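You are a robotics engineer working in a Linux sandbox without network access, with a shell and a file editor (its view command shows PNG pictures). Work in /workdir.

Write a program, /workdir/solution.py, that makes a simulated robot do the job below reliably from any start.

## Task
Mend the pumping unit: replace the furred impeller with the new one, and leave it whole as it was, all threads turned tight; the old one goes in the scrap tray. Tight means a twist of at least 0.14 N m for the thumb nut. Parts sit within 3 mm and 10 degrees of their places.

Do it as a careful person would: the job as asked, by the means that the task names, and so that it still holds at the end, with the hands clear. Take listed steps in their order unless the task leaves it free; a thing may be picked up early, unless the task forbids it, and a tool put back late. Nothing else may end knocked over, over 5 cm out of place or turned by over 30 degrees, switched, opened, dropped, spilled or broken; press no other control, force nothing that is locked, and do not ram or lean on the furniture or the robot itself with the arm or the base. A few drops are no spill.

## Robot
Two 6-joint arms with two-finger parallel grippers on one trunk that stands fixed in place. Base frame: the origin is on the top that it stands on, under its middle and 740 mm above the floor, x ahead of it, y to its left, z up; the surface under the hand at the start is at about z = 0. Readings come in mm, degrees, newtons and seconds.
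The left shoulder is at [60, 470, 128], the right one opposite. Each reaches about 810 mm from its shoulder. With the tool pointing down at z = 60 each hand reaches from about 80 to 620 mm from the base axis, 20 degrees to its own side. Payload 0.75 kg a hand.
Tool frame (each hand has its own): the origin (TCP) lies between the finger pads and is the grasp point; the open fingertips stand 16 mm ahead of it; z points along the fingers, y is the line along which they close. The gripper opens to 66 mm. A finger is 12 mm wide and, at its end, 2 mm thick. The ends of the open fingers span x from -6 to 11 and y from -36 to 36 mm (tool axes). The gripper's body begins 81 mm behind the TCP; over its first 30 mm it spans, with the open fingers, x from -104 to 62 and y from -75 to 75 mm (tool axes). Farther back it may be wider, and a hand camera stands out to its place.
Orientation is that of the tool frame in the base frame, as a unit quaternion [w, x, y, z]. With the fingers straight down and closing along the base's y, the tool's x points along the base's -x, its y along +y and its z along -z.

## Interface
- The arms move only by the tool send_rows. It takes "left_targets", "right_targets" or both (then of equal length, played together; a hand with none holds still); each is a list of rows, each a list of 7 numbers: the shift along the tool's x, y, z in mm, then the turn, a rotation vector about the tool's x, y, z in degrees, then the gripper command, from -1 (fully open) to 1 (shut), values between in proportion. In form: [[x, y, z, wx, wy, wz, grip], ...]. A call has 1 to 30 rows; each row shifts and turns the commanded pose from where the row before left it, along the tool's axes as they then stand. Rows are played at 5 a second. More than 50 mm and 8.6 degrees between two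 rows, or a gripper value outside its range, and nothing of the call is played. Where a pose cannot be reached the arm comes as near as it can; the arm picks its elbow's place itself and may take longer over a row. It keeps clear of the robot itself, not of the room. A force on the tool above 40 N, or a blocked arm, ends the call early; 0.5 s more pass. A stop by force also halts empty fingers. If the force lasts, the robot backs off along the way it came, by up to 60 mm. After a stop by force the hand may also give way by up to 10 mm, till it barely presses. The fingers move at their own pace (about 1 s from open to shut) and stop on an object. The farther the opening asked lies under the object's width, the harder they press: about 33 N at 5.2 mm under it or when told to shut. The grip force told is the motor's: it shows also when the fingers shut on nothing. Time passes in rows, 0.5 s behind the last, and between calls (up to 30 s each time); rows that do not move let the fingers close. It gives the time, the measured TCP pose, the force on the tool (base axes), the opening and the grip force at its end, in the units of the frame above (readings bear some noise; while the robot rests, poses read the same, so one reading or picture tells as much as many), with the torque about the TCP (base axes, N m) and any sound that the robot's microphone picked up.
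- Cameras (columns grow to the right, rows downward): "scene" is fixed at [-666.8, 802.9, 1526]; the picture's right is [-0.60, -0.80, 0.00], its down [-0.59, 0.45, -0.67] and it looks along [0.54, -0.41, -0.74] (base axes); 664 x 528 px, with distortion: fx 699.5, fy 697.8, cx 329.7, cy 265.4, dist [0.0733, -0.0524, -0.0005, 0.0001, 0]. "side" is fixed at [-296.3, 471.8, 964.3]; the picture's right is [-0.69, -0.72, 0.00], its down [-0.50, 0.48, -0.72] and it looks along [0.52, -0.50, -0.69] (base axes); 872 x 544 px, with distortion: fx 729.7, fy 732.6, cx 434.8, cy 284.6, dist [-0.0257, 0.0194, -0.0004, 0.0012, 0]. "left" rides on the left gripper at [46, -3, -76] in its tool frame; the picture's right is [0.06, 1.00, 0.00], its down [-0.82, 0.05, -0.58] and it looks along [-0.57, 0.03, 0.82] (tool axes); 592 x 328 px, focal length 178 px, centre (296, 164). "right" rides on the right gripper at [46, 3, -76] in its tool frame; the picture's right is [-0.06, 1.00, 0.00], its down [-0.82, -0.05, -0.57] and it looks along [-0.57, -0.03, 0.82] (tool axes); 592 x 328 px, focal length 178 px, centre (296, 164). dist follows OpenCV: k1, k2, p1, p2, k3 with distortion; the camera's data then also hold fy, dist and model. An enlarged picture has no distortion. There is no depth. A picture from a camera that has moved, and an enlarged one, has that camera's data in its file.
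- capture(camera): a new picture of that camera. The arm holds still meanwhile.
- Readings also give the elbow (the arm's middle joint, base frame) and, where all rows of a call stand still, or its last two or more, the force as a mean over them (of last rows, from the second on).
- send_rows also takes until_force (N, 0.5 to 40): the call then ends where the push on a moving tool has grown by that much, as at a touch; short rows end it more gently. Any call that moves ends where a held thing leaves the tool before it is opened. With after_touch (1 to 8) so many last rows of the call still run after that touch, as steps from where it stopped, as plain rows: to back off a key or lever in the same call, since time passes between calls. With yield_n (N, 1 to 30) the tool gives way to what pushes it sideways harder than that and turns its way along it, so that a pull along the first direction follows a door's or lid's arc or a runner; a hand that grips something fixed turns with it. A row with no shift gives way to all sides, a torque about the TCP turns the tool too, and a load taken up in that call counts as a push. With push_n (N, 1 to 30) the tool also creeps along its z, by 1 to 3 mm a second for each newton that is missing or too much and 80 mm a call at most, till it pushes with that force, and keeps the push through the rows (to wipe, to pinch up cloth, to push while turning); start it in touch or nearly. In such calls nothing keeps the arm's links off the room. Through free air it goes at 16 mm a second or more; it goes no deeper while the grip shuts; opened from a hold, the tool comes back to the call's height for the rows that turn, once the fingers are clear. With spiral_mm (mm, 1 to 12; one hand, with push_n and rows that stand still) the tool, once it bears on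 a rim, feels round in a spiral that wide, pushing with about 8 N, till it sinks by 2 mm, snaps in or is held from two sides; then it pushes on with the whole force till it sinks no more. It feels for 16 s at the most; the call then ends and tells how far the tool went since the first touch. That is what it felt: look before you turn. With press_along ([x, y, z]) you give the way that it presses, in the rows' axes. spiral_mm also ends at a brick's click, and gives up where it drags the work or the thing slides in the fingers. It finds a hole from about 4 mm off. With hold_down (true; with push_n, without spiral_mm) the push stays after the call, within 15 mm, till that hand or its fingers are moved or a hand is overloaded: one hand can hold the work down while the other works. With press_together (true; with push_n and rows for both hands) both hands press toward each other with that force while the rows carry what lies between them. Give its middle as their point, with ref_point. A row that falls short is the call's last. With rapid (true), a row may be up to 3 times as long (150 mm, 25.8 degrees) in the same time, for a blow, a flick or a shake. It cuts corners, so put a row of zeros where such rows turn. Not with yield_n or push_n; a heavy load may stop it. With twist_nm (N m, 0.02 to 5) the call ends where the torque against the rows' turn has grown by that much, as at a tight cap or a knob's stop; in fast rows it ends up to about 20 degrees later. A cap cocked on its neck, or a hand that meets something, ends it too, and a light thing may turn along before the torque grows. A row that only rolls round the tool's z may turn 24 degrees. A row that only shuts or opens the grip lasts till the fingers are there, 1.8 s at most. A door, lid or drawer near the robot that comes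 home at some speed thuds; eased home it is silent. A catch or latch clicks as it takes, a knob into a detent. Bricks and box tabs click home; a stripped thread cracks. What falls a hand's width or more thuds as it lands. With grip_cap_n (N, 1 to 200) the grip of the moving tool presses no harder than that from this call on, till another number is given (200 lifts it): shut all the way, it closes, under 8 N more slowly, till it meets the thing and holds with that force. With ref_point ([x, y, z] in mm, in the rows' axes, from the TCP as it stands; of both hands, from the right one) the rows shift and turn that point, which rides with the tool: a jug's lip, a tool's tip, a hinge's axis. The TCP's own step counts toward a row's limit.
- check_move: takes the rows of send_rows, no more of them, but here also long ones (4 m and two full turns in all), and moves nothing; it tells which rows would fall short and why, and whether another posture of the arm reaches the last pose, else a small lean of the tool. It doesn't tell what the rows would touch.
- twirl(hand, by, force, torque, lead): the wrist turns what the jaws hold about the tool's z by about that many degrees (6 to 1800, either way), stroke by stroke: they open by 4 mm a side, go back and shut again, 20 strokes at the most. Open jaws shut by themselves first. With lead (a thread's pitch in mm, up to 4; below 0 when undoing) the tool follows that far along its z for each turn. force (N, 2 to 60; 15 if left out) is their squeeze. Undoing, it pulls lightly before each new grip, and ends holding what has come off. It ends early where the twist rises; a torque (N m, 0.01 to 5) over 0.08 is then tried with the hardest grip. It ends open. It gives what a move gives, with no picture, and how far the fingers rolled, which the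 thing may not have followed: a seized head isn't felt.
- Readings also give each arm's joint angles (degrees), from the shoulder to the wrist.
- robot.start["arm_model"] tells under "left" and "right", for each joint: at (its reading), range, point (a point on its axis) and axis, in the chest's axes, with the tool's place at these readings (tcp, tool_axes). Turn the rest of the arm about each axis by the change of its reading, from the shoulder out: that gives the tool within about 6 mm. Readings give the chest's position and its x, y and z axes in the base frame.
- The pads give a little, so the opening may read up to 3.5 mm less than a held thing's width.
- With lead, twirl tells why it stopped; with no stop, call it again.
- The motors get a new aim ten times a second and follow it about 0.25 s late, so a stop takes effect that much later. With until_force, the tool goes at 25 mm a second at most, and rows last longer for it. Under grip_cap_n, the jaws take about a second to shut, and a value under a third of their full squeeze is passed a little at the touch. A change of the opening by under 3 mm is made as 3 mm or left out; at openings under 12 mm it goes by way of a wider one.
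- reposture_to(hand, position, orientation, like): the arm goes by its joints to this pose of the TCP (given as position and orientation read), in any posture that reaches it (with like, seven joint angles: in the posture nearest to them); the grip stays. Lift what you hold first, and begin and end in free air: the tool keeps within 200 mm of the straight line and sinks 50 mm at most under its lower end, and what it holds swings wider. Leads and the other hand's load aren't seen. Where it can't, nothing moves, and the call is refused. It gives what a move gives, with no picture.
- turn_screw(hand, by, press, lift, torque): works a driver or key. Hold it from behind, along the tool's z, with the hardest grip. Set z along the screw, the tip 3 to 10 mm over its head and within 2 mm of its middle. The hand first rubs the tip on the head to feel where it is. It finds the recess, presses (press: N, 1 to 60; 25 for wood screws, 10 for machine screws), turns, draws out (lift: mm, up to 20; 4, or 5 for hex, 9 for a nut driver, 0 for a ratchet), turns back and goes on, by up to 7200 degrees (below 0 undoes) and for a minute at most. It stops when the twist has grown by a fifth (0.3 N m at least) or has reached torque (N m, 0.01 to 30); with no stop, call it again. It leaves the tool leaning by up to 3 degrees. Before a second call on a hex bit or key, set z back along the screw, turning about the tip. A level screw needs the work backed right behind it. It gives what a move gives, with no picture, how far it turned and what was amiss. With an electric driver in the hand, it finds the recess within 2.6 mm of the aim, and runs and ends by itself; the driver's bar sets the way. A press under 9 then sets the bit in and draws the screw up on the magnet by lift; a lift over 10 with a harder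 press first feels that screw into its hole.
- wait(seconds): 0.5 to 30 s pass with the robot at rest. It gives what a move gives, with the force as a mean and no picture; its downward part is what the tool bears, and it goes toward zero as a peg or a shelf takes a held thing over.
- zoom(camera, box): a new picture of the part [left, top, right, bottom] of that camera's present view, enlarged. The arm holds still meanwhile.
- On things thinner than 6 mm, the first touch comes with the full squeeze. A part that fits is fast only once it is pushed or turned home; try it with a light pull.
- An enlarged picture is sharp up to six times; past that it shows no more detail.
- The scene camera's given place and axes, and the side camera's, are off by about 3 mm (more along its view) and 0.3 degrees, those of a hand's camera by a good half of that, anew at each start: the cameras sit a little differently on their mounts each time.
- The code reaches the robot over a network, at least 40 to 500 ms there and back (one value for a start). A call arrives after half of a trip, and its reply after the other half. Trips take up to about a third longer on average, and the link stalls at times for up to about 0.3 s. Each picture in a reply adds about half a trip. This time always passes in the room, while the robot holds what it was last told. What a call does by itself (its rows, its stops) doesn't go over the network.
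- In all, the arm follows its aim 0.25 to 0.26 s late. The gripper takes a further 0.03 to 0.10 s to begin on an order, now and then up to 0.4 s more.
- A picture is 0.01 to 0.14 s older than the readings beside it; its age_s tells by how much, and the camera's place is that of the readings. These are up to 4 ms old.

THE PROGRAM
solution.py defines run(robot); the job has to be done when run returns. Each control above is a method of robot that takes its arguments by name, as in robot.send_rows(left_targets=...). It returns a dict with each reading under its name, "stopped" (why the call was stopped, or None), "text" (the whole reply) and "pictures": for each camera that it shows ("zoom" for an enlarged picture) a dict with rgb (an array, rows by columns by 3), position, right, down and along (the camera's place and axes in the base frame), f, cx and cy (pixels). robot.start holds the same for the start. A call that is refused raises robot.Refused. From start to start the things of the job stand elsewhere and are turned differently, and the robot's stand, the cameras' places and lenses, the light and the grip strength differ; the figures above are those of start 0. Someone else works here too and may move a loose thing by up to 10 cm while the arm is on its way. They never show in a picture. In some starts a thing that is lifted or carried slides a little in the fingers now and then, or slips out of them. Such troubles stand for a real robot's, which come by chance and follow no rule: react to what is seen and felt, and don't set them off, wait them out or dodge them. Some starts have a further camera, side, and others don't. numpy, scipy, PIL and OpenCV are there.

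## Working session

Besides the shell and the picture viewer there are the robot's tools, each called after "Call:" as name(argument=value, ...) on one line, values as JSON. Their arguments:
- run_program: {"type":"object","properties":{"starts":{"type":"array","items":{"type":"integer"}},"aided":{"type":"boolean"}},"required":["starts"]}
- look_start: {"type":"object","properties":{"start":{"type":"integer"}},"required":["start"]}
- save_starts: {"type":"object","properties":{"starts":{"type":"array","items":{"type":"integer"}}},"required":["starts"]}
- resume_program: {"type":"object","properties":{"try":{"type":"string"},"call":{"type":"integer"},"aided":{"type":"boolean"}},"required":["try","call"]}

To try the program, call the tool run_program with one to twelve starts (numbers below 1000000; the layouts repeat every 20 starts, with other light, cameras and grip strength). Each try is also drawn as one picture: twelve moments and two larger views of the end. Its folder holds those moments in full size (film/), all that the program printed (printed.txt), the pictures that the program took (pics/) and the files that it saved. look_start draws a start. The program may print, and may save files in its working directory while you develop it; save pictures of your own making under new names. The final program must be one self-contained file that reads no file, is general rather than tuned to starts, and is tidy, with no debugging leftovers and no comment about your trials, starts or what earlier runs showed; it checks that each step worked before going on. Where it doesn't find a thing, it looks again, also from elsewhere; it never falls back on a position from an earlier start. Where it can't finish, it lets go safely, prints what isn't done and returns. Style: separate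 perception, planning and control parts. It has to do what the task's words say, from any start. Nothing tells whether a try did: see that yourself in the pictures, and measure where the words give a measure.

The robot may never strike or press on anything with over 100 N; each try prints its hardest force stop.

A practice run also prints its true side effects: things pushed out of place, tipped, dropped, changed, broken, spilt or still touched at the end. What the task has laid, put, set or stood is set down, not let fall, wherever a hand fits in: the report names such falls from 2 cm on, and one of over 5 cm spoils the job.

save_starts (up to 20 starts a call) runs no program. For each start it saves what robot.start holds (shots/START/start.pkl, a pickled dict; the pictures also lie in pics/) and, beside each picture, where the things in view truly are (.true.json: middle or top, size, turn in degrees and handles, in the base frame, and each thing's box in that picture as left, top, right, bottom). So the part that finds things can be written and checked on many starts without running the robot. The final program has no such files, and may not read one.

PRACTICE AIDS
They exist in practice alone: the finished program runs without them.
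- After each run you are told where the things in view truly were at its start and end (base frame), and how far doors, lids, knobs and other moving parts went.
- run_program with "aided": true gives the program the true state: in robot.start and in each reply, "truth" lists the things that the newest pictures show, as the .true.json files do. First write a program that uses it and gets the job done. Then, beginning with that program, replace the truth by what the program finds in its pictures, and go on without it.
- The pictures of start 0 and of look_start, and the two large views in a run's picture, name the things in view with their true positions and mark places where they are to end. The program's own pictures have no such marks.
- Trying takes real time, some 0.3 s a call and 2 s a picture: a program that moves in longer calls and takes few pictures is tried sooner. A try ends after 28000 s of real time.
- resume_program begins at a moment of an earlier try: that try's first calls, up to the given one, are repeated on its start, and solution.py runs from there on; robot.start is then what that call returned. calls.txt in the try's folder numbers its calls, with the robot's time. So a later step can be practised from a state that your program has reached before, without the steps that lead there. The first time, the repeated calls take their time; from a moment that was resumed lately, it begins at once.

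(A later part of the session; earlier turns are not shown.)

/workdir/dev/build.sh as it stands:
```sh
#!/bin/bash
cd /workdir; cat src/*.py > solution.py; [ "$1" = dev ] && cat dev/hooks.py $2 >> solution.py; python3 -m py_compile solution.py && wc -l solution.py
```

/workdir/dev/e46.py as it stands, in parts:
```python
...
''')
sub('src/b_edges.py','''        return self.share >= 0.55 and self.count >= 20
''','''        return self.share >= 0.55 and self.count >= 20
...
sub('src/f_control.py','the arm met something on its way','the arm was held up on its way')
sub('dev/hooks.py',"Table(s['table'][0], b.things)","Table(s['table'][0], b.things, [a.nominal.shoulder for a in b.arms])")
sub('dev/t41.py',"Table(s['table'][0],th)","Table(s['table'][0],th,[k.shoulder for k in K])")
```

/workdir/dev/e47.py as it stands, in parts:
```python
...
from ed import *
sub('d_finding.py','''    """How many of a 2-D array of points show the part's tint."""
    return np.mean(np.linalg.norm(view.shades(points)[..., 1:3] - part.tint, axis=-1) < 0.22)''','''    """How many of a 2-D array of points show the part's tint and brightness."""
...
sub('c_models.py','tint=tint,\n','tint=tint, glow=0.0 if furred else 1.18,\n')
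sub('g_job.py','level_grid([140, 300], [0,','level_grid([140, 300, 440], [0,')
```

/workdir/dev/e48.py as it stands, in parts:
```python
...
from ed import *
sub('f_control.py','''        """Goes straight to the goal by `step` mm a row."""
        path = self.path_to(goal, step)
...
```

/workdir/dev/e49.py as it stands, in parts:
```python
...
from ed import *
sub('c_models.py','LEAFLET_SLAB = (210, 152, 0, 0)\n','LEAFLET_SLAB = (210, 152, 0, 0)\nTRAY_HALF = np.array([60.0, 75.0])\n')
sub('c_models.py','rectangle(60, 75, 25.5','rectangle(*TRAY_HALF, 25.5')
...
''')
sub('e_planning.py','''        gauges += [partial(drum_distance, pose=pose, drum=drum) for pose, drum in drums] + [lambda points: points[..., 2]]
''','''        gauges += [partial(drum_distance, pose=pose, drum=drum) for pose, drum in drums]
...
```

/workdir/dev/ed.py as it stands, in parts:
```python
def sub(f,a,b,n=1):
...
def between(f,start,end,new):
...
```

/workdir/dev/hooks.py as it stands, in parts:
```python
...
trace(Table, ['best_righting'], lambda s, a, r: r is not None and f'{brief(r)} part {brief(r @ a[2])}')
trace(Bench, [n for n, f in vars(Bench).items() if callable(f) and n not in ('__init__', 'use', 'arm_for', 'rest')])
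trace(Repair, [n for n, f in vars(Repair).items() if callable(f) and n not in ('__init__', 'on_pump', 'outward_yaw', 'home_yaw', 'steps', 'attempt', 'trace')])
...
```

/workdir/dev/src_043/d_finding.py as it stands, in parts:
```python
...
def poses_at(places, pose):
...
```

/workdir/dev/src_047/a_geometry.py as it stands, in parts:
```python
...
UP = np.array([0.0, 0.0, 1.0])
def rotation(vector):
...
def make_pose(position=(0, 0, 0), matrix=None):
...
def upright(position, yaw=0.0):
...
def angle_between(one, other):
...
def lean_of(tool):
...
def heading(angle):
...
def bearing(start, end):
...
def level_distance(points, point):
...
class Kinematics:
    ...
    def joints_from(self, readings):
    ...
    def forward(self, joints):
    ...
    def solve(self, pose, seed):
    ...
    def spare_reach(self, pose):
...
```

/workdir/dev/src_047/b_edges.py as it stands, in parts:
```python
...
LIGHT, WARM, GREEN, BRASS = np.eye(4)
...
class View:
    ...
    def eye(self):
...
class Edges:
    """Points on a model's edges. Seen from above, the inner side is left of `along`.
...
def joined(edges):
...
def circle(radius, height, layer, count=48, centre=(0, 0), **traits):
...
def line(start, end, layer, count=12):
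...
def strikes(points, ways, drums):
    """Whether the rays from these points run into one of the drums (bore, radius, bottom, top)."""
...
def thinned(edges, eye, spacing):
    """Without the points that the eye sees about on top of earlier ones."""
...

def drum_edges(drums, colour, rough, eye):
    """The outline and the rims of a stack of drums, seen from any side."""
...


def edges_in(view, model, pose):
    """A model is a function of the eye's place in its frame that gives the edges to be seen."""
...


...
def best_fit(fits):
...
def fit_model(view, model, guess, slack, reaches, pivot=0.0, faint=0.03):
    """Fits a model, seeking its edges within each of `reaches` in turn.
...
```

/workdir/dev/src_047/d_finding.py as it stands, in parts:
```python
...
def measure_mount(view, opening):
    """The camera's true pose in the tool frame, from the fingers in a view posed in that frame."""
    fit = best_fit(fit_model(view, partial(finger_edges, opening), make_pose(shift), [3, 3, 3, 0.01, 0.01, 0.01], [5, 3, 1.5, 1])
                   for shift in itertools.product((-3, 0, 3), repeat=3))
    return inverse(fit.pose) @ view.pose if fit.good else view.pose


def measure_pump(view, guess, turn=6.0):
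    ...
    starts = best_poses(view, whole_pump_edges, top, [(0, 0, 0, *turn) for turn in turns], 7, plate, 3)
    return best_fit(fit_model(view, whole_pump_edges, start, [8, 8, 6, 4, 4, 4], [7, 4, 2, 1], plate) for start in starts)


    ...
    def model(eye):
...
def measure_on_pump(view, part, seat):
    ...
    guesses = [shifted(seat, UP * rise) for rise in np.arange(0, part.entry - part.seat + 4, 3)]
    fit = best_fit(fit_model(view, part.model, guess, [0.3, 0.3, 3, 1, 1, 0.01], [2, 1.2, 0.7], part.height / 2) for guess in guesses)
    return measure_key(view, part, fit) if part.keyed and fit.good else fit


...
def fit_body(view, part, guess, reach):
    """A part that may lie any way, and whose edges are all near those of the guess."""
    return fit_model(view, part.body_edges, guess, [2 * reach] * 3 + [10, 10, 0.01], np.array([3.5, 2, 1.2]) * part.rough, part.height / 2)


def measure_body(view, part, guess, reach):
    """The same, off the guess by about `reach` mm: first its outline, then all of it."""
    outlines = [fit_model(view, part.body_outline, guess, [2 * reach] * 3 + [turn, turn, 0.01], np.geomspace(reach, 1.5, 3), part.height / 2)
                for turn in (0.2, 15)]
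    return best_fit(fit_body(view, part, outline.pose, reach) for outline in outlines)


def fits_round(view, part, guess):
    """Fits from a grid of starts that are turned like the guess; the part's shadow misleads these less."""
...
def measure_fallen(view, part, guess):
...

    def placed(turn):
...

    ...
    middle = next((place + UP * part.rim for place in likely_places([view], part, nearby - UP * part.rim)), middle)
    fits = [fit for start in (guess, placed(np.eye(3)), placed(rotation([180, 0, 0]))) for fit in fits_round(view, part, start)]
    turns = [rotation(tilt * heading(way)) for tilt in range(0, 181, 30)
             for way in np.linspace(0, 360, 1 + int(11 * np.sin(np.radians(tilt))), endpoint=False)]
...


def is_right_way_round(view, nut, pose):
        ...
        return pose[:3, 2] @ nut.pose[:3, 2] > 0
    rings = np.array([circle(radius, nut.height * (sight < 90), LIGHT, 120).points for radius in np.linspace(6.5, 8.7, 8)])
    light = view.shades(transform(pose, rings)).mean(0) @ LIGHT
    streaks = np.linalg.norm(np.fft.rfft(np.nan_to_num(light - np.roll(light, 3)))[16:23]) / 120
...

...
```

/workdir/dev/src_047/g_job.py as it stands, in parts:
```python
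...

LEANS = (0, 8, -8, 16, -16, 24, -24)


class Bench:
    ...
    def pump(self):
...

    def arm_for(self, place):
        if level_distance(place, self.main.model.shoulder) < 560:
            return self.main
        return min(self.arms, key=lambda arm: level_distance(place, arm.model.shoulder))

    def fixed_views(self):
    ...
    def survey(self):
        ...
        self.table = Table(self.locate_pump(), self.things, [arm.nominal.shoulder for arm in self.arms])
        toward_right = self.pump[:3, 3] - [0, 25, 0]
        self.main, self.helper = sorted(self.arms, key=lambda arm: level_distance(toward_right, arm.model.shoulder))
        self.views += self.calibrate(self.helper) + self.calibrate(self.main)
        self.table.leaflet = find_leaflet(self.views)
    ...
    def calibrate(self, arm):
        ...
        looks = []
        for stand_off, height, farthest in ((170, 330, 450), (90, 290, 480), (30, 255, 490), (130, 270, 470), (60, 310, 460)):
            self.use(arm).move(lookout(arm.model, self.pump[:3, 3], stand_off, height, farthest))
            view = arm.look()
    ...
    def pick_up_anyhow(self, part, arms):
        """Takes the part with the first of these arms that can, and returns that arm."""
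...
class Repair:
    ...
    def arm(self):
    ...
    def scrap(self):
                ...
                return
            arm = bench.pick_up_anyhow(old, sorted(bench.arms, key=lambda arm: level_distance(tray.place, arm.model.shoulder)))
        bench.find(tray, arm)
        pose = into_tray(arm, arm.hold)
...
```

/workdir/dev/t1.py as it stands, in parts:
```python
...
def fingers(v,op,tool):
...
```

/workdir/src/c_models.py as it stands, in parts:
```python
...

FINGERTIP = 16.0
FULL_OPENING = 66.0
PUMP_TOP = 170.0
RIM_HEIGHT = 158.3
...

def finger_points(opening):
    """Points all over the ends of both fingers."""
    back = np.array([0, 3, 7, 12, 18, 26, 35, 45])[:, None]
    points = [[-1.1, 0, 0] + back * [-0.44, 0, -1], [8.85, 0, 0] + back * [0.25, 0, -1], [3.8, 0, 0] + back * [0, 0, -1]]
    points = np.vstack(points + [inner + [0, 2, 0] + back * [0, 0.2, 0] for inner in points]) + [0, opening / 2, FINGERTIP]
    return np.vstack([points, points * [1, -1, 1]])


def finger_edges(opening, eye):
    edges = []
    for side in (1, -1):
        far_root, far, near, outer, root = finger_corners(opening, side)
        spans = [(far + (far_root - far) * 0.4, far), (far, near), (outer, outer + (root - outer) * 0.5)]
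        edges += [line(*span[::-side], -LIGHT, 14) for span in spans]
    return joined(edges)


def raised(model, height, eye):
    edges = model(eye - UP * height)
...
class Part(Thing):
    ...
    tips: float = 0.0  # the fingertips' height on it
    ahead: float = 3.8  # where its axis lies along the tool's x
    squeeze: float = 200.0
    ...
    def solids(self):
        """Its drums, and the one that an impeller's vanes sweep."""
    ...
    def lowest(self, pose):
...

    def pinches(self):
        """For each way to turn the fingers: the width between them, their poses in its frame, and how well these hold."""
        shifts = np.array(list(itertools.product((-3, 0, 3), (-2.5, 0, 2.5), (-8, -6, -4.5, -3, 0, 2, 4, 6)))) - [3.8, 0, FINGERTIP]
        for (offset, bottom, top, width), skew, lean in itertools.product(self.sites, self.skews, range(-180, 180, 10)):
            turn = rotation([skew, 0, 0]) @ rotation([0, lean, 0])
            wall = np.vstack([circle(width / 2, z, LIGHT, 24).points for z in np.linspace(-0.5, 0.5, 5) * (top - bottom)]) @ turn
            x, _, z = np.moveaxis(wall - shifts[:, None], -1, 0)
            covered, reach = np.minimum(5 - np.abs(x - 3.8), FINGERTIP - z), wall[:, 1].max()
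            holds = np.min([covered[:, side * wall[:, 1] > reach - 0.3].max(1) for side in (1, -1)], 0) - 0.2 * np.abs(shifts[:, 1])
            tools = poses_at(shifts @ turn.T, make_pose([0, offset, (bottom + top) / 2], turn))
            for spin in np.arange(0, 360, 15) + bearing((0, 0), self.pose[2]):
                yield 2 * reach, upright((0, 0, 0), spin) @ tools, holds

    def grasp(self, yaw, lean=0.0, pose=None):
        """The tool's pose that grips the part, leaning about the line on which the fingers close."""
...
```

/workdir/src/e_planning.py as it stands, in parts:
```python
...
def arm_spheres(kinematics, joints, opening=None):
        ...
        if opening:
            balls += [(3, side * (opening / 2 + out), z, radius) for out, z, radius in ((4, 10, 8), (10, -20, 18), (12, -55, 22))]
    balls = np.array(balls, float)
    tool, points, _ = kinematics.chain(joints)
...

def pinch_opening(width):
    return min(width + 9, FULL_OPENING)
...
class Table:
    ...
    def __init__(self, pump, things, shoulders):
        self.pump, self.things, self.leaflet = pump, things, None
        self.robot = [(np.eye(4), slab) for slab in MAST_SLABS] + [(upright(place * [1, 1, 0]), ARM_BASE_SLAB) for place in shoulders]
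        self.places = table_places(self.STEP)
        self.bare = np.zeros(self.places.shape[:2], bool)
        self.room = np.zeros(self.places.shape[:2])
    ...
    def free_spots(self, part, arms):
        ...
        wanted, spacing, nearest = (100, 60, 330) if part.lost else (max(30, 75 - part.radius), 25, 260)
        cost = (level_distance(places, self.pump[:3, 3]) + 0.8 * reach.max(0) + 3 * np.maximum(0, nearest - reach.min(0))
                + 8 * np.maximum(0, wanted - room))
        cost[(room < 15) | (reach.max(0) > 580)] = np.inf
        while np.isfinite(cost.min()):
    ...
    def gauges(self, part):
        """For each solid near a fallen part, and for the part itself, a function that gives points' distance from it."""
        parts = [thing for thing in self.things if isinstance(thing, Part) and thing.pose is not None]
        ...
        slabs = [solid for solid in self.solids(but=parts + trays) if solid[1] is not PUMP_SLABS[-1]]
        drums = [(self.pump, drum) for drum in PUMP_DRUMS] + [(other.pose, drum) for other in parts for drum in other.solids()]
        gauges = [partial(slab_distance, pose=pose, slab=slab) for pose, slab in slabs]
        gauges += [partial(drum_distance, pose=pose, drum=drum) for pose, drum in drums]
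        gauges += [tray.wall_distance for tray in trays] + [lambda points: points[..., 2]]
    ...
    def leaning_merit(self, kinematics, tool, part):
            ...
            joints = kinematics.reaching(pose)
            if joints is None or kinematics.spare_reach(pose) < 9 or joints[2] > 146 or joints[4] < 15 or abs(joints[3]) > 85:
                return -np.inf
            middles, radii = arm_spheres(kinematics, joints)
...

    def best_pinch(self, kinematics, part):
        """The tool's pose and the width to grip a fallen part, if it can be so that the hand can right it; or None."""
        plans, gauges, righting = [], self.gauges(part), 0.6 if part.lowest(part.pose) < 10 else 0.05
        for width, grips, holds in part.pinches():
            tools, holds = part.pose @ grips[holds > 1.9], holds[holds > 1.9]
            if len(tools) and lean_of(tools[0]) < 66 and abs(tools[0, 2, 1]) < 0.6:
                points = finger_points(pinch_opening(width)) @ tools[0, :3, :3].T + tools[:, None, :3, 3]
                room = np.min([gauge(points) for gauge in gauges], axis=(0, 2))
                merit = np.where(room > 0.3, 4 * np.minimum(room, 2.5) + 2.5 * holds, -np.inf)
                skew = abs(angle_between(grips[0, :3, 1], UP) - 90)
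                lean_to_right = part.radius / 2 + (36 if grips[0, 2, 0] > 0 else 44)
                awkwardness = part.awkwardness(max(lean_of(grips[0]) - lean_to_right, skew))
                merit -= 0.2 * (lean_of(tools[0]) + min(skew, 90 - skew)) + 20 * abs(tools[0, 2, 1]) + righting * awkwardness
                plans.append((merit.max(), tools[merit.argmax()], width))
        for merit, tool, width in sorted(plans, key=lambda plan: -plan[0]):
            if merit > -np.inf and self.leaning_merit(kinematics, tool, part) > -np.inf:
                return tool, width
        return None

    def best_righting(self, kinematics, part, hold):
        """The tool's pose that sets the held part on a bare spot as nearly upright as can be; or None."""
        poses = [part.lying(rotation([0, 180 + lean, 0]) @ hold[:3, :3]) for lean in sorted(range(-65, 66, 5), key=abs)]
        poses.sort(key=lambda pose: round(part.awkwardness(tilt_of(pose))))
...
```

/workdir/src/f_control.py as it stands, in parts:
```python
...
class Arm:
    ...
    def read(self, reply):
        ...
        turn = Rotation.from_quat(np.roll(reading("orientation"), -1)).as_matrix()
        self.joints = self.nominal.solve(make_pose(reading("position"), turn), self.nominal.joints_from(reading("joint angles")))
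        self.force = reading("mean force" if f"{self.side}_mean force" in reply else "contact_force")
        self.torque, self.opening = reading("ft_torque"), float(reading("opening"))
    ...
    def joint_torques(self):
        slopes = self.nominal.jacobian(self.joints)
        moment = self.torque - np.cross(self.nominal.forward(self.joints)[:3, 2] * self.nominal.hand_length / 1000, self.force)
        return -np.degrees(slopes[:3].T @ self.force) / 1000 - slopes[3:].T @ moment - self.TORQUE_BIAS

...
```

```bash
cd /workdir; python3 dev/t41.py 045_start2:128 045_start6:290,556,259 046_start11:161 046_start7:668 > /tmp/before.txt; cat > dev/e50.py <<'E'
import sys; sys.path.insert(0,'dev')
from ed import *
between('b_edges.py','def drum_edges(','def edges_in(','''def drum_sides(radius, bottom, top, eye, colour, spacing):
    """The two lines along which the eye sees a drum's wall end."""
    level = np.linalg.norm(eye[:2])
    if level <= radius:
        return []
    count = int((top - bottom) / spacing * level / np.linalg.norm(eye))
    swing = np.degrees(np.arccos(radius / level))
    feet = [radius * heading(bearing((0, 0), eye) + side * swing) for side in (1, -1)]
    return [line(foot + UP * bottom, foot + UP * top, colour, count) for foot in feet]


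def drum_edges(drums, colour, rough, eye):
    """The outline and the rims of a stack of drums, seen from any side."""
    spacing, edges = max(radius for _, radius, _, _ in drums) / 12, []
    for (bore, radius, bottom, top), under in zip(drums, ((0,), *drums)):
        mouths = [bottom] * (bore != under[0]) + [top] * (top == drums[-1][3]) if bore else []
        rims = [circle(radius, z, colour, int(6 * radius / spacing)) for z in (bottom, top)]
        rims += [circle(bore, z, colour, int(6 * bore / spacing), either=True) for z in mouths]
        own = joined(rims + drum_sides(radius, bottom, top, eye, colour, spacing))
        outward = np.cross(own.along, eye - own.points) * (own.points - UP * (bottom + top) / 2)
        own.along = own.along * np.sign(outward.sum(1))[:, None]
        edges.append(own[~strikes(own.points, eye - own.points, drums)])
    edges = joined(edges)
    inner = edges.either | strikes(edges.points, edges.points - eye, [(0, *drum[1:]) for drum in drums])
    edges = Edges(edges.points, edges.along, np.where(inner[:, None], LIGHT, colour), inner, rough)
    return thinned(edges[np.argsort(inner, kind="stable")], eye, 0.6 * spacing)


''')
sub('c_models.py','FINGERTIP = 16.0\n','FINGERTIP = 16.0\nPAD_MIDDLE = 3.8  # along the tool\'s x\n')
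between('c_models.py','def finger_points(','def finger_edges(','''def finger_points(opening):
    """Points all over the ends of both fingers."""
    back = np.array([0, 3, 7, 12, 18, 26, 35, 45])[:, None]
    pad = [[x, 0, 0] + back * [flare, 0, -1] for x, flare in ((-1.1, -0.44), (8.85, 0.25), (PAD_MIDDLE, 0))]
    outside = [points + [0, 2, 0] + back * [0, 0.2, 0] for points in pad]
    finger = np.vstack(pad + outside) + [0, opening / 2, FINGERTIP]
    return np.vstack([finger, finger * [1, -1, 1]])


def pad_cover(wall, shifts):
    """By how much both pads cover the points on which they close, for each of these shifts of the tool."""
    x, _, z = np.moveaxis(wall - shifts[:, None], -1, 0)
    covered = np.minimum(5 - np.abs(x - PAD_MIDDLE), FINGERTIP - z)
    touched = [side * wall[:, 1] > wall[:, 1].max() - 0.3 for side in (1, -1)]
    return np.min([covered[:, points].max(1) for points in touched], 0)


''')
sub('c_models.py','ahead: float = 3.8 ','ahead: float = PAD_MIDDLE ')
between('c_models.py','    def pinches(self):','    def grasp(self','''    def pinches(self):
        """For each way to turn the fingers: their gap, the tool's poses in its frame, and how well these hold."""
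        shifts = np.array(list(itertools.product((-3, 0, 3), (-2.5, 0, 2.5), (-8, -6, -4.5, -3, 0, 2, 4, 6))))
        shifts -= [PAD_MIDDLE, 0, FINGERTIP]
        for (offset, bottom, top, width), skew, lean in itertools.product(self.sites, self.skews, range(-180, 180, 10)):
            turn = rotation([skew, 0, 0]) @ rotation([0, lean, 0])
            heights = np.linspace(-0.5, 0.5, 5) * (top - bottom)
            wall = np.vstack([circle(width / 2, z, LIGHT, 24).points for z in heights]) @ turn
            holds = pad_cover(wall, shifts) - 0.2 * np.abs(shifts[:, 1])
            tools = poses_at(shifts @ turn.T, make_pose([0, offset, (bottom + top) / 2], turn))
            for spin in np.arange(0, 360, 15) + bearing((0, 0), self.pose[2]):
                yield 2 * wall[:, 1].max(), upright((0, 0, 0), spin) @ tools, holds

''')
sub('d_finding.py','''    fit = best_fit(fit_model(view, partial(finger_edges, opening), make_pose(shift), [3, 3, 3, 0.01, 0.01, 0.01], [5, 3, 1.5, 1])
                   for shift in itertools.product((-3, 0, 3), repeat=3))
''','''    fingers, starts = partial(finger_edges, opening), map(make_pose, itertools.product((-3, 0, 3), repeat=3))
    fit = best_fit(fit_model(view, fingers, start, [3, 3, 3, 0.01, 0.01, 0.01], [5, 3, 1.5, 1]) for start in starts)
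''')
sub('d_finding.py','''    return best_fit(fit_model(view, whole_pump_edges, start, [8, 8, 6, 4, 4, 4], [7, 4, 2, 1], plate) for start in starts)''','''    slack = [8, 8, 6, 4, 4, 4]
    return best_fit(fit_model(view, whole_pump_edges, start, slack, [7, 4, 2, 1], plate) for start in starts)''')
sub('d_finding.py','''    fit = best_fit(fit_model(view, part.model, guess, [0.3, 0.3, 3, 1, 1, 0.01], [2, 1.2, 0.7], part.height / 2) for guess in guesses)''','''    slack = [0.3, 0.3, 3, 1, 1, 0.01]
    fit = best_fit(fit_model(view, part.model, guess, slack, [2, 1.2, 0.7], part.height / 2) for guess in guesses)''')
sub('d_finding.py','''    return fit_model(view, part.body_edges, guess, [2 * reach] * 3 + [10, 10, 0.01], np.array([3.5, 2, 1.2]) * part.rough, part.height / 2)''','''    slack, reaches = [2 * reach] * 3 + [10, 10, 0.01], np.array([3.5, 2, 1.2]) * part.rough
    return fit_model(view, part.body_edges, guess, slack, reaches, part.height / 2)''')
sub('d_finding.py','''    outlines = [fit_model(view, part.body_outline, guess, [2 * reach] * 3 + [turn, turn, 0.01], np.geomspace(reach, 1.5, 3), part.height / 2)
                for turn in (0.2, 15)]
''','''    slacks, reaches = [[2 * reach] * 3 + [turn, turn, 0.01] for turn in (0.2, 15)], np.geomspace(reach, 1.5, 3)
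    outlines = [fit_model(view, part.body_outline, guess, slack, reaches, part.height / 2) for slack in slacks]
''')
sub('d_finding.py','''    fits = [fit for start in (guess, placed(np.eye(3)), placed(rotation([180, 0, 0]))) for fit in fits_round(view, part, start)]
''','''    starts = guess, placed(np.eye(3)), placed(rotation([180, 0, 0]))
    fits = [fit for start in starts for fit in fits_round(view, part, start)]
''')
sub('d_finding.py','''    rings = np.array([circle(radius, nut.height * (sight < 90), LIGHT, 120).points for radius in np.linspace(6.5, 8.7, 8)])
''','''    face = nut.height if sight < 90 else 0.0
    rings = np.array([circle(radius, face, LIGHT, 120).points for radius in np.linspace(6.5, 8.7, 8)])
''')
sub('e_planning.py','''            balls += [(3, side * (opening / 2 + out), z, radius) for out, z, radius in ((4, 10, 8), (10, -20, 18), (12, -55, 22))]
''','''            finger = (4, 10, 8), (10, -20, 18), (12, -55, 22)
            balls += [(3, side * (opening / 2 + out), z, radius) for out, z, radius in finger]
''')
sub('e_planning.py','''        self.robot = [(np.eye(4), slab) for slab in MAST_SLABS] + [(upright(place * [1, 1, 0]), ARM_BASE_SLAB) for place in shoulders]
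''','''        self.robot = [(np.eye(4), slab) for slab in MAST_SLABS]
        self.robot += [(upright(shoulder * [1, 1, 0]), ARM_BASE_SLAB) for shoulder in shoulders]
''')
sub('e_planning.py','''        cost = (level_distance(places, self.pump[:3, 3]) + 0.8 * reach.max(0) + 3 * np.maximum(0, nearest - reach.min(0))
                + 8 * np.maximum(0, wanted - room))
''','''        cost = level_distance(places, self.pump[:3, 3]) + 0.8 * reach.max(0)
        cost += 3 * np.maximum(0, nearest - reach.min(0)) + 8 * np.maximum(0, wanted - room)
''')
sub('e_planning.py','''"""For each solid near a fallen part, and for the part itself, a function that gives points' distance from it."""''','''"""Functions that give points' distance from a fallen part and from each solid near it."""''')
sub('e_planning.py','''        drums = [(self.pump, drum) for drum in PUMP_DRUMS] + [(other.pose, drum) for other in parts for drum in other.solids()]
''','''        drums = [(self.pump, drum) for drum in PUMP_DRUMS]
        drums += [(other.pose, drum) for other in parts for drum in other.solids()]
''')
sub('e_planning.py','''            if joints is None or kinematics.spare_reach(pose) < 9 or joints[2] > 146 or joints[4] < 15 or abs(joints[3]) > 85:
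''','''            if joints is None or kinematics.spare_reach(pose) < 9 or is_cramped(joints):
''')
sub('e_planning.py','''def pinch_opening(width):''','''def is_cramped(joints):
    """Whether the elbow is folded far, the forearm rolled far, or the wrist nearly straight."""
    return joints[2] > 146 or abs(joints[3]) > 85 or joints[4] < 15


def pinch_opening(width):''')
between('e_planning.py','    def best_pinch(','    def best_righting(','''    def best_pinch(self, kinematics, part):
        """The tool's pose and the width to grip a fallen part, if possible so that the hand can right it; or None."""
        plans, gauges = [], self.gauges(part)
        righting = 0.6 if part.lowest(part.pose) < 10 else 0.05
        for width, grips, holds in part.pinches():
            tools, holds = part.pose @ grips[holds > 1.9], holds[holds > 1.9]
            if not len(tools) or lean_of(tools[0]) > 66 or abs(tools[0, 2, 1]) > 0.6:
                continue
            points = finger_points(pinch_opening(width)) @ tools[0, :3, :3].T + tools[:, None, :3, 3]
            room = np.min([gauge(points) for gauge in gauges], axis=(0, 2))
            merit = np.where(room > 0.3, 4 * np.minimum(room, 2.5) + 2.5 * holds, -np.inf)
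            skew = abs(angle_between(grips[0, :3, 1], UP) - 90)
            lean_to_right = part.radius / 2 + (36 if grips[0, 2, 0] > 0 else 44)
            merit -= righting * part.awkwardness(max(lean_of(grips[0]) - lean_to_right, skew))
            merit -= 0.2 * (lean_of(tools[0]) + min(skew, 90 - skew)) + 20 * abs(tools[0, 2, 1])
            plans.append((merit.max(), tools[merit.argmax()], width))
        for merit, tool, width in sorted(plans, key=lambda plan: -plan[0]):
            if merit > -np.inf and self.leaning_merit(kinematics, tool, part) > -np.inf:
                return tool, width
        return None

''')
sub('f_control.py','''        self.joints = self.nominal.solve(make_pose(reading("position"), turn), self.nominal.joints_from(reading("joint angles")))
''','''        pose = make_pose(reading("position"), turn)
        self.joints = self.nominal.solve(pose, self.nominal.joints_from(reading("joint angles")))
''')
sub('f_control.py','''        moment = self.torque - np.cross(self.nominal.forward(self.joints)[:3, 2] * self.nominal.hand_length / 1000, self.force)
''','''        hand = self.nominal.forward(self.joints)[:3, 2] * self.nominal.hand_length / 1000
        moment = self.torque - np.cross(hand, self.force)
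''')
sub('g_job.py','''        for stand_off, height, farthest in ((170, 330, 450), (90, 290, 480), (30, 255, 490), (130, 270, 470), (60, 310, 460)):
''','''        for stand_off, height, farthest in PUMP_LOOKOUTS:
''')
sub('g_job.py','''LEANS = (0, 8, -8, 16, -16, 24, -24)
''','''LEANS = (0, 8, -8, 16, -16, 24, -24)
PUMP_LOOKOUTS = (170, 330, 450), (90, 290, 480), (30, 255, 490), (130, 270, 470), (60, 310, 460)
''')
sub('g_job.py','''            arm = bench.pick_up_anyhow(old, sorted(bench.arms, key=lambda arm: level_distance(tray.place, arm.model.shoulder)))
''','''            arm = bench.pick_up_anyhow(old, bench.arms_nearest(tray.place))
''')
sub('g_job.py','''    def arm_for(self, place):
        if level_distance(place, self.main.model.shoulder) < 560:
            return self.main
        return min(self.arms, key=lambda arm: level_distance(place, arm.model.shoulder))
''','''    def arms_nearest(self, place):
        return sorted(self.arms, key=lambda arm: level_distance(place, arm.model.shoulder))

    def arm_for(self, place):
        return self.main if level_distance(place, self.main.model.shoulder) < 560 else self.arms_nearest(place)[0]
''')
sub('g_job.py','''        toward_right = self.pump[:3, 3] - [0, 25, 0]
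        self.main, self.helper = sorted(self.arms, key=lambda arm: level_distance(toward_right, arm.model.shoulder))
''','''        self.main, self.helper = self.arms_nearest(self.pump[:3, 3] - [0, 25, 0])
''')
sub('dev/hooks.py',"'use', 'arm_for', 'rest'","'use', 'arm_for', 'arms_nearest', 'rest'")
E
python3 dev/e50.py; awk 'length>120 {print FILENAME":"FNR": "length": "$0}' src/*.py;  python3 dev/t41.py 045_start2:128 045_start6:290,556,259 046_start11:161 046_start7:668 > /tmp/after.txt; cat /tmp/before.txt; diff <(sed 's/ [0-9]*s$//' /tmp/before.txt) <(sed 's/ [0-9]*s$//' /tmp/after.txt) && echo same
```

```text
045_start2 128 inlet [185.43 -95.12  12.43] t180 w20.0 lean 40 slope -0.00 room 2.4 at [ -3.86 -26.    19.55] -> 75 L65 [315.12 361.96] [ 11.  21. 129.  55.  77. 151.] 3s
045_start6 290 thumb [-174.67  103.17   10.63] t90 w21.0 lean 30 slope -0.00 room 2.9 at [ 3.8  0.  10. ] -> 20 L40 [ 92.42 160.98] [-81.  30. 100.   5.  90.  -3.] 3s
045_start6 556 new i [  83.53 -127.1    10.2 ] t178 w52.0 lean 38 slope 0.02 room 2.0 at [-1.99  0.   18.89] -> 75 L65 [308.98 425.56] [ 19.  28. 117.  38.  92. 159.] 3s
045_start6 259 thumb [-13.1   17.   155.67] t88 w12.0 lean 2 slope 0.04 room 1.2 at [ 3.8  2.5 20.5] -> 90 L0 [ 88.57 165.68] [-84.   2. 128.   1.  49.  -7.] 4s
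046_start11 161 thumb [-87.69 -57.04  10.8 ] t88 w21.0 lean 35 slope -0.26 room 1.2 at [ 0.8  2.5 10. ] -> 85 L35 [375.76  11.82] [ -51.   32.   92.   33.   25. -131.] 5s
046_start7 668 furre [ 102.3  -315.24   12.8 ] t155 None
same
```

```bash
cd /workdir; for d in runs/047_*; do awk '/ tighten /{f=1; printf "%s idle %s:", FILENAME, $4} f&&/ roll /{for(i=1;i<=NF;i++) if($i=="tw") printf " %s",$(i+1)} f&&/let_go/{f=0; print ""}' $d/log.txt | cut -c6-170; done; grep -h -o 'heard: [a-z, ]*' runs/04[67]_*/log.txt | sort | uniq -c; dev/build.sh; cp -r src dev/src_049
```

```text
047_start0/log.txt idle 0.05: -0.03 0.10 0.16 0.24 0.28 0.33 0.35
047_start1/log.txt idle 0.05: -0.01 0.24 0.29 0.32 0.29 0.30 0.34
047_start13/log.txt idle 0.04: -0.05 0.24 0.29 0.34 0.32
047_start15/log.txt idle 0.06: -0.04 0.20 0.24 0.18 0.14 0.15 0.12 0.05 0.10 0.18 0.25 0.36 0.34
047_start16/log.txt idle 0.04: -0.00 0.27 0.29 0.32 0.35
047_start18/log.txt idle 0.05: -0.07 0.26 0.28 0.28 0.23 0.22 0.14 0.13 -0.04 0.05 0.07 0.19 0.25 0.33 0.35
047_start19/log.txt idle 0.05: -0.01 0.13 0.24 0.30 0.30 0.32 0.37
047_start4/log.txt idle 0.04: -0.01 0.26 0.21 0.22 0.17 0.15 0.10 0.11 0.16 0.26 0.29 0.31 0.35
047_start9/log.txt idle 0.05: 0.02 0.16 0.15 0.11 0.07 0.09 0.22 0.29 0.33 0.35
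     32 heard: pop
     18 heard: snap
     21 heard: thud
      1 heard: thud 
2184 solution.py
```

Call:
run_program(starts=[104,105,106,107,108,109,110,111,112,113,114,115])

```text
start 104: the program ran to its end; ended at 901 s after 438 calls; force stops 1, the hardest at 42 N; side effects: none; picture: runs/049_start104/film.png
truly, at the start (base frame, mm): new impeller middle [258.0, -75.0, 11.0], turned -55.0 degrees; inlet cover middle [200.0, 100.0, 166.0], turned -90.0 degrees; strainer middle [200.0, 100.0, 168.0], turned -90.0 degrees; scrap top [281.0, -236.0, 4.0], turned -83.0 degrees; leaflet middle [404.0, 398.0, 133.0], turned -88.0 degrees; scrap tray middle [281.0, -236.0, 13.0], turned -83.0 degrees
truly, at the end (base frame, mm): new impeller middle [200.0, 100.0, 153.0], turned -89.0 degrees; thumb nut middle [200.0, 100.0, 170.0], turned -62.0 degrees; inlet cover middle [200.0, 100.0, 166.0], turned -87.0 degrees; strainer middle [200.0, 100.0, 168.0], turned -77.0 degrees; furred impeller middle [277.0, -239.0, 15.0], turned -91.0 degrees; scrap top [281.0, -236.0, 4.0], turned -83.0 degrees; leaflet middle [404.0, 398.0, 133.0], turned -88.0 degrees; scrap tray middle [281.0, -236.0, 13.0], turned -83.0 degrees
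Trouble: the strainer slipped out of the fingers.
The pump is mended.

start 105: the program ran to its end; ended at 832 s after 395 calls; force stops 1, the hardest at 47 N; side effects: none; picture: runs/049_start105/film.png
truly, at the start (base frame, mm): new impeller middle [286.0, 6.0, 11.0], turned 38.0 degrees; inlet cover middle [150.0, 50.0, 166.0], turned -90.0 degrees; strainer middle [150.0, 50.0, 168.0], turned -90.0 degrees; scrap top [69.0, -218.0, 4.0], turned -76.0 degrees; leaflet middle [453.0, 352.0, 133.0], turned -97.0 degrees; scrap tray middle [69.0, -218.0, 13.0], turned -76.0 degrees
truly, at the end (base frame, mm): new impeller middle [150.0, 50.0, 153.0], turned -1.0 degrees; thumb nut middle [150.0, 50.0, 170.0], turned 2.0 degrees; inlet cover middle [150.0, 50.0, 166.0], turned -90.0 degrees; strainer middle [150.0, 50.0, 168.0], turned -90.0 degrees; furred impeller middle [66.0, -218.0, 15.0], turned -15.0 degrees; scrap top [69.0, -218.0, 4.0], turned -76.0 degrees; leaflet middle [453.0, 352.0, 133.0], turned -97.0 degrees; scrap tray middle [69.0, -218.0, 13.0], turned -76.0 degrees
The pump is mended.

start 106: the program ran to its end; ended at 784 s after 397 calls; force stops 0; side effects: none; picture: runs/049_start106/film.png
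truly, at the start (base frame, mm): new impeller middle [183.0, 89.0, 11.0], turned 50.0 degrees; inlet cover middle [300.0, 100.0, 166.0], turned -90.0 degrees; strainer middle [300.0, 100.0, 168.0], turned -90.0 degrees; scrap top [313.0, -129.0, 4.0], turned -92.0 degrees; leaflet middle [525.0, 462.0, 133.0], turned -104.0 degrees
truly, at the end (base frame, mm): new impeller middle [300.0, 100.0, 153.0], turned 179.0 degrees; thumb nut middle [300.0, 100.0, 170.0], turned -32.0 degrees; inlet cover middle [300.0, 100.0, 166.0], turned -90.0 degrees; strainer middle [300.0, 100.0, 168.0], turned -90.0 degrees; furred impeller middle [311.0, -132.0, 15.0], turned -165.0 degrees; scrap top [313.0, -129.0, 4.0], turned -92.0 degrees; leaflet middle [525.0, 462.0, 133.0], turned -104.0 degrees
The pump is mended.

start 107: the program ran to its end; ended at 832 s after 429 calls; force stops 1, the hardest at 43 N; side effects: none; picture: runs/049_start107/film.png
truly, at the start (base frame, mm): new impeller middle [155.0, 48.0, 11.0], turned 123.0 degrees; inlet cover middle [300.0, 50.0, 166.0], turned -90.0 degrees; strainer middle [300.0, 50.0, 168.0], turned -90.0 degrees; scrap top [375.0, -221.0, 4.0], turned -110.0 degrees; scrap tray middle [375.0, -221.0, 13.0], turned -110.0 degrees
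truly, at the end (base frame, mm): new impeller middle [300.0, 50.0, 153.0], turned -175.0 degrees; thumb nut middle [300.0, 50.0, 170.0], turned -54.0 degrees; inlet cover middle [300.0, 50.0, 166.0], turned -90.0 degrees; strainer middle [300.0, 50.0, 168.0], turned -91.0 degrees; furred impeller middle [375.0, -220.0, 15.0], turned 180.0 degrees; scrap top [375.0, -221.0, 4.0], turned -110.0 degrees; leaflet middle [487.0, 462.0, 133.0], turned -84.0 degrees; scrap tray middle [375.0, -221.0, 13.0], turned -110.0 degrees
Trouble: the thumb nut isn't where it was.
The pump is mended.

start 108: the program ran to its end; ended at 890 s after 373 calls; force stops 0; side effects: none; picture: runs/049_start108/film.png
truly, at the start (base frame, mm): new impeller middle [118.0, -172.0, 11.0], turned -97.0 degrees; inlet cover middle [200.0, 0.0, 166.0], turned -90.0 degrees; strainer middle [200.0, 0.0, 168.0], turned -90.0 degrees; scrap top [233.0, -327.0, 4.0], turned -73.0 degrees; leaflet middle [416.0, 348.0, 133.0], turned -82.0 degrees; scrap tray middle [233.0, -327.0, 13.0], turned -73.0 degrees
truly, at the end (base frame, mm): new impeller middle [200.0, 0.0, 153.0], turned -90.0 degrees; inlet cover middle [200.0, 0.0, 166.0], turned -90.0 degrees; strainer middle [200.0, 0.0, 168.0], turned -91.0 degrees; furred impeller middle [233.0, -325.0, 15.0], turned -90.0 degrees; scrap top [233.0, -327.0, 4.0], turned -73.0 degrees; leaflet middle [416.0, 348.0, 133.0], turned -82.0 degrees; scrap tray middle [233.0, -327.0, 13.0], turned -73.0 degrees
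The pump is mended.

start 109: the program ran to its end; ended at 824 s after 387 calls; force stops 1, the hardest at 48 N; side effects: none; picture: runs/049_start109/film.png
truly, at the start (base frame, mm): new impeller middle [187.0, -16.0, 11.0], turned -19.0 degrees; inlet cover middle [300.0, 100.0, 166.0], turned -90.0 degrees; strainer middle [300.0, 100.0, 168.0], turned -90.0 degrees; scrap top [322.0, -190.0, 4.0], turned -61.0 degrees; scrap tray middle [322.0, -190.0, 13.0], turned -61.0 degrees
truly, at the end (base frame, mm): new impeller middle [300.0, 100.0, 153.0], turned 94.0 degrees; thumb nut middle [300.0, 100.0, 170.0], turned -2.0 degrees; inlet cover middle [300.0, 100.0, 166.0], turned -90.0 degrees; strainer middle [300.0, 100.0, 168.0], turned -90.0 degrees; furred impeller middle [318.0, -192.0, 15.0], turned -179.0 degrees; scrap top [322.0, -190.0, 4.0], turned -61.0 degrees; leaflet middle [489.0, 455.0, 133.0], turned -95.0 degrees; scrap tray middle [322.0, -190.0, 13.0], turned -61.0 degrees
The pump is mended.

start 110: the program ran to its end; ended at 833 s after 432 calls; force stops 0; side effects: none; picture: runs/049_start110/film.png
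truly, at the start (base frame, mm): new impeller middle [283.0, -71.0, 11.0], turned -70.0 degrees; inlet cover middle [200.0, 100.0, 166.0], turned -90.0 degrees; strainer middle [200.0, 100.0, 168.0], turned -90.0 degrees; scrap top [99.0, -193.0, 4.0], turned -63.0 degrees; leaflet middle [524.0, 327.0, 133.0], turned -99.0 degrees; scrap tray middle [99.0, -193.0, 13.0], turned -63.0 degrees
truly, at the end (base frame, mm): new impeller middle [200.0, 100.0, 153.0], turned 179.0 degrees; inlet cover middle [200.0, 100.0, 166.0], turned -90.0 degrees; strainer middle [200.0, 100.0, 168.0], turned -90.0 degrees; furred impeller middle [97.0, -193.0, 15.0], turned -60.0 degrees; scrap top [99.0, -193.0, 4.0], turned -63.0 degrees; leaflet middle [524.0, 327.0, 133.0], turned -99.0 degrees; scrap tray middle [99.0, -193.0, 13.0], turned -63.0 degrees
The pump is mended.

start 111: the program ran to its end; ended at 843 s after 394 calls; force stops 0; side effects: none; picture: runs/049_start111/film.png
truly, at the start (base frame, mm): new impeller middle [153.0, -71.0, 11.0], turned -135.0 degrees; inlet cover middle [200.0, 100.0, 166.0], turned -90.0 degrees; strainer middle [200.0, 100.0, 168.0], turned -90.0 degrees; scrap top [205.0, -198.0, 4.0], turned -87.0 degrees; leaflet middle [461.0, 378.0, 133.0], turned -90.0 degrees; scrap tray middle [205.0, -198.0, 13.0], turned -87.0 degrees
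truly, at the end (base frame, mm): new impeller middle [200.0, 100.0, 153.0], turned -90.0 degrees; inlet cover middle [200.0, 100.0, 166.0], turned -90.0 degrees; strainer middle [200.0, 100.0, 168.0], turned -82.0 degrees; furred impeller middle [202.0, -201.0, 15.0], turned -105.0 degrees; scrap top [205.0, -198.0, 4.0], turned -87.0 degrees; leaflet middle [461.0, 378.0, 133.0], turned -90.0 degrees; scrap tray middle [205.0, -198.0, 13.0], turned -87.0 degrees
The pump is mended.

start 112: the program ran to its end; ended at 727 s after 402 calls; force stops 1, the hardest at 40 N; side effects: none; picture: runs/049_start112/film.png
truly, at the start (base frame, mm): new impeller middle [140.0, -221.0, 11.0], turned -125.0 degrees; inlet cover middle [150.0, 0.0, 166.0], turned -90.0 degrees; strainer middle [150.0, 0.0, 168.0], turned -90.0 degrees; scrap top [289.0, -251.0, 4.0], turned -94.0 degrees; leaflet middle [424.0, 301.0, 133.0], turned -89.0 degrees; scrap tray middle [289.0, -251.0, 13.0], turned -94.0 degrees
truly, at the end (base frame, mm): new impeller middle [150.0, 0.0, 153.0], turned 175.0 degrees; inlet cover middle [150.0, 0.0, 166.0], turned -90.0 degrees; strainer middle [150.0, 0.0, 168.0], turned -90.0 degrees; furred impeller middle [283.0, -257.0, 15.0], turned -91.0 degrees; scrap top [289.0, -251.0, 4.0], turned -94.0 degrees; leaflet middle [424.0, 301.0, 133.0], turned -89.0 degrees; scrap tray middle [289.0, -251.0, 13.0], turned -94.0 degrees
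The pump is mended.

start 113: the program ran to its end; ended at 685 s after 368 calls; force stops 1, the hardest at 40 N; side effects: none; picture: runs/049_start113/film.png
truly, at the start (base frame, mm): new impeller middle [345.0, -74.0, 11.0], turned 129.0 degrees; inlet cover middle [250.0, -50.0, 166.0], turned -90.0 degrees; strainer middle [250.0, -50.0, 168.0], turned -90.0 degrees; scrap top [164.0, -258.0, 4.0], turned -121.0 degrees; scrap tray middle [164.0, -258.0, 13.0], turned -121.0 degrees
truly, at the end (base frame, mm): new impeller middle [250.0, -50.0, 153.0], turned 90.0 degrees; inlet cover middle [250.0, -50.0, 166.0], turned -90.0 degrees; strainer middle [250.0, -50.0, 168.0], turned -91.0 degrees; furred impeller middle [163.0, -256.0, 15.0], turned -75.0 degrees; scrap top [164.0, -258.0, 4.0], turned -121.0 degrees; scrap tray middle [164.0, -258.0, 13.0], turned -121.0 degrees
Trouble: the new impeller isn't where it was.
The pump is mended.

start 114: the program ran to its end; ended at 865 s after 417 calls; force stops 0; side effects: none; picture: runs/049_start114/film.png
truly, at the start (base frame, mm): new impeller middle [81.0, -151.0, 11.0], turned -93.0 degrees; inlet cover middle [250.0, 0.0, 166.0], turned -90.0 degrees; strainer middle [250.0, 0.0, 168.0], turned -90.0 degrees; scrap top [328.0, -334.0, 4.0], turned -100.0 degrees; scrap tray middle [328.0, -334.0, 13.0], turned -100.0 degrees
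truly, at the end (base frame, mm): new impeller middle [250.0, 0.0, 153.0], turned -91.0 degrees; inlet cover middle [250.0, 0.0, 166.0], turned -92.0 degrees; strainer middle [250.0, 0.0, 168.0], turned -90.0 degrees; furred impeller middle [326.0, -333.0, 15.0], turned -104.0 degrees; scrap top [328.0, -334.0, 4.0], turned -100.0 degrees; scrap tray middle [328.0, -334.0, 13.0], turned -100.0 degrees
The pump is mended.

start 115: the program ran to its end; ended at 779 s after 409 calls; force stops 1, the hardest at 40 N; side effects: none; picture: runs/049_start115/film.png
truly, at the start (base frame, mm): new impeller middle [143.0, -33.0, 11.0], turned -115.0 degrees; inlet cover middle [300.0, 100.0, 166.0], turned -90.0 degrees; strainer middle [300.0, 100.0, 168.0], turned -90.0 degrees; scrap top [225.0, -186.0, 4.0], turned -121.0 degrees; scrap tray middle [225.0, -186.0, 13.0], turned -121.0 degrees; leaflet middle [507.0, 315.0, 133.0], turned -81.0 degrees
truly, at the end (base frame, mm): new impeller middle [300.0, 100.0, 153.0], turned -90.0 degrees; thumb nut middle [300.0, 100.0, 170.0], turned 75.0 degrees; inlet cover middle [300.0, 100.0, 166.0], turned -90.0 degrees; strainer middle [300.0, 100.0, 168.0], turned -91.0 degrees; furred impeller middle [221.0, -184.0, 15.0], turned 106.0 degrees; scrap top [225.0, -186.0, 4.0], turned -121.0 degrees; leaflet middle [507.0, 315.0, 133.0], turned -81.0 degrees; scrap tray middle [225.0, -186.0, 13.0], turned -121.0 degrees
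The pump is mended.
```

View /workdir/runs/049_start104/film.png

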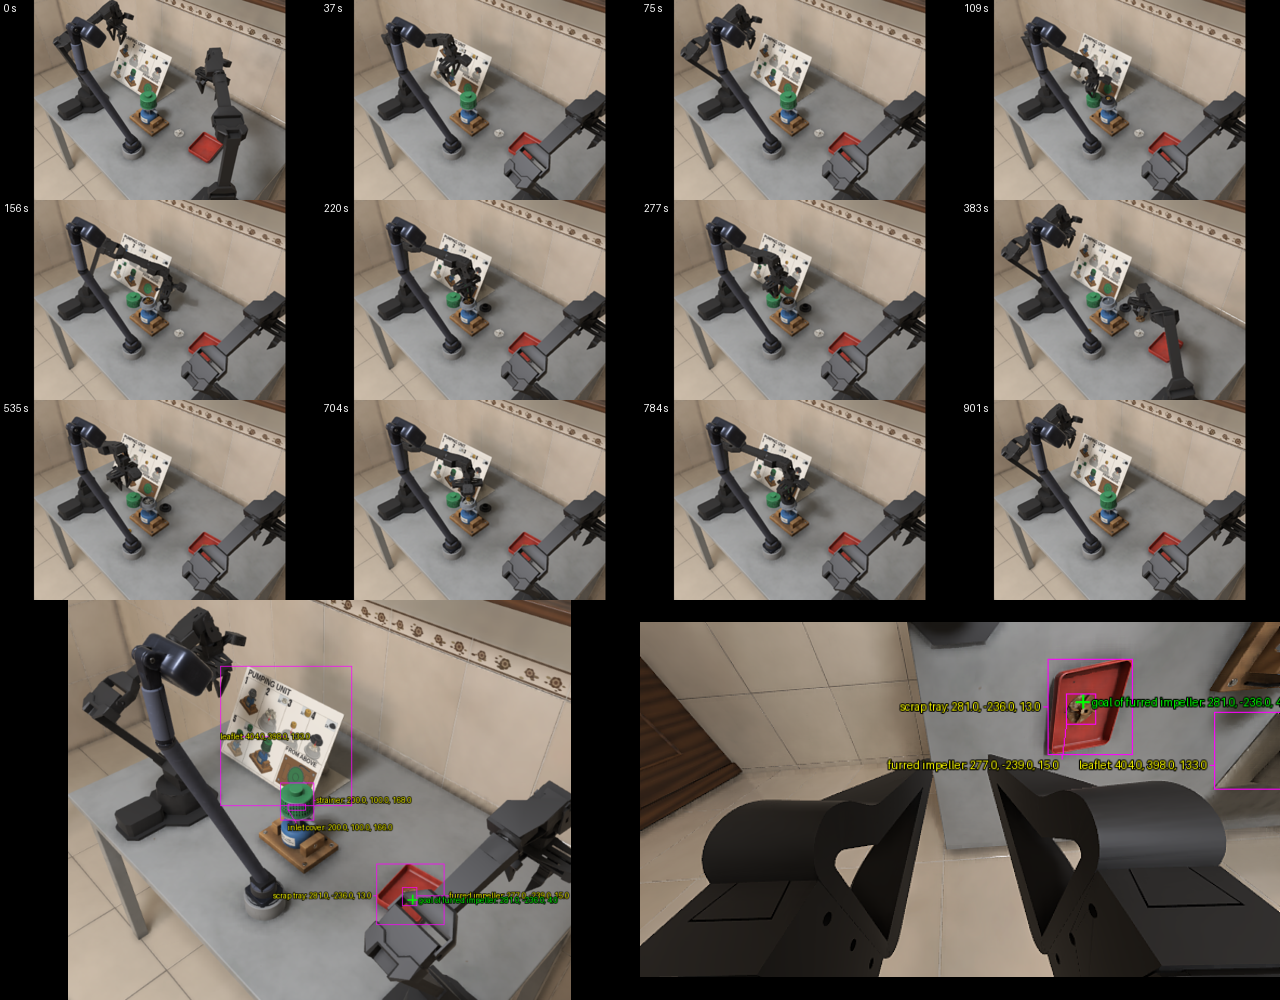

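```bash
cd /workdir; ls runs/049_start104/pics | tail -12 | tr '\n' ' '; grep -n -i "left the tool\|stopped\|thud" runs/049_start104/calls.txt | cut -c1-200 | head; head -5 runs/049_start104/calls.txt | cut -c1-200; tail -32 runs/049_start111/calls.txt | cut -c1-120
```

```text
460_zoom.json 460_zoom.png 463_zoom.json 463_zoom.png 472_zoom.json 472_zoom.png 473_zoom.json 473_zoom.png 487_zoom.json 487_zoom.png 488_zoom.json 488_zoom.png 1 2.8 s send_rows
2 6.0 s send_rows
3 7.9 s send_rows
4 9.8 s send_rows
5 10.0 s capture
363 782.5 s send_rows
364 785.3 s send_rows
365 785.6 s zoom
366 788.6 s send_rows
367 790.0 s send_rows
368 791.3 s send_rows
369 793.7 s send_rows
370 796.5 s send_rows
371 799.3 s send_rows
372 801.3 s send_rows
373 801.6 s zoom
374 802.0 s zoom
375 804.2 s send_rows
376 805.8 s send_rows
377 807.4 s send_rows
378 813.2 s send_rows
379 815.2 s send_rows
380 817.0 s send_rows
381 818.8 s send_rows
382 820.6 s send_rows
383 822.4 s send_rows
384 824.2 s send_rows
385 826.0 s send_rows
386 827.8 s send_rows
387 829.6 s send_rows
388 831.3 s send_rows
389 832.4 s send_rows
390 835.0 s send_rows
391 835.3 s zoom
392 835.8 s zoom
393 838.0 s send_rows
394 842.6 s send_rows
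```

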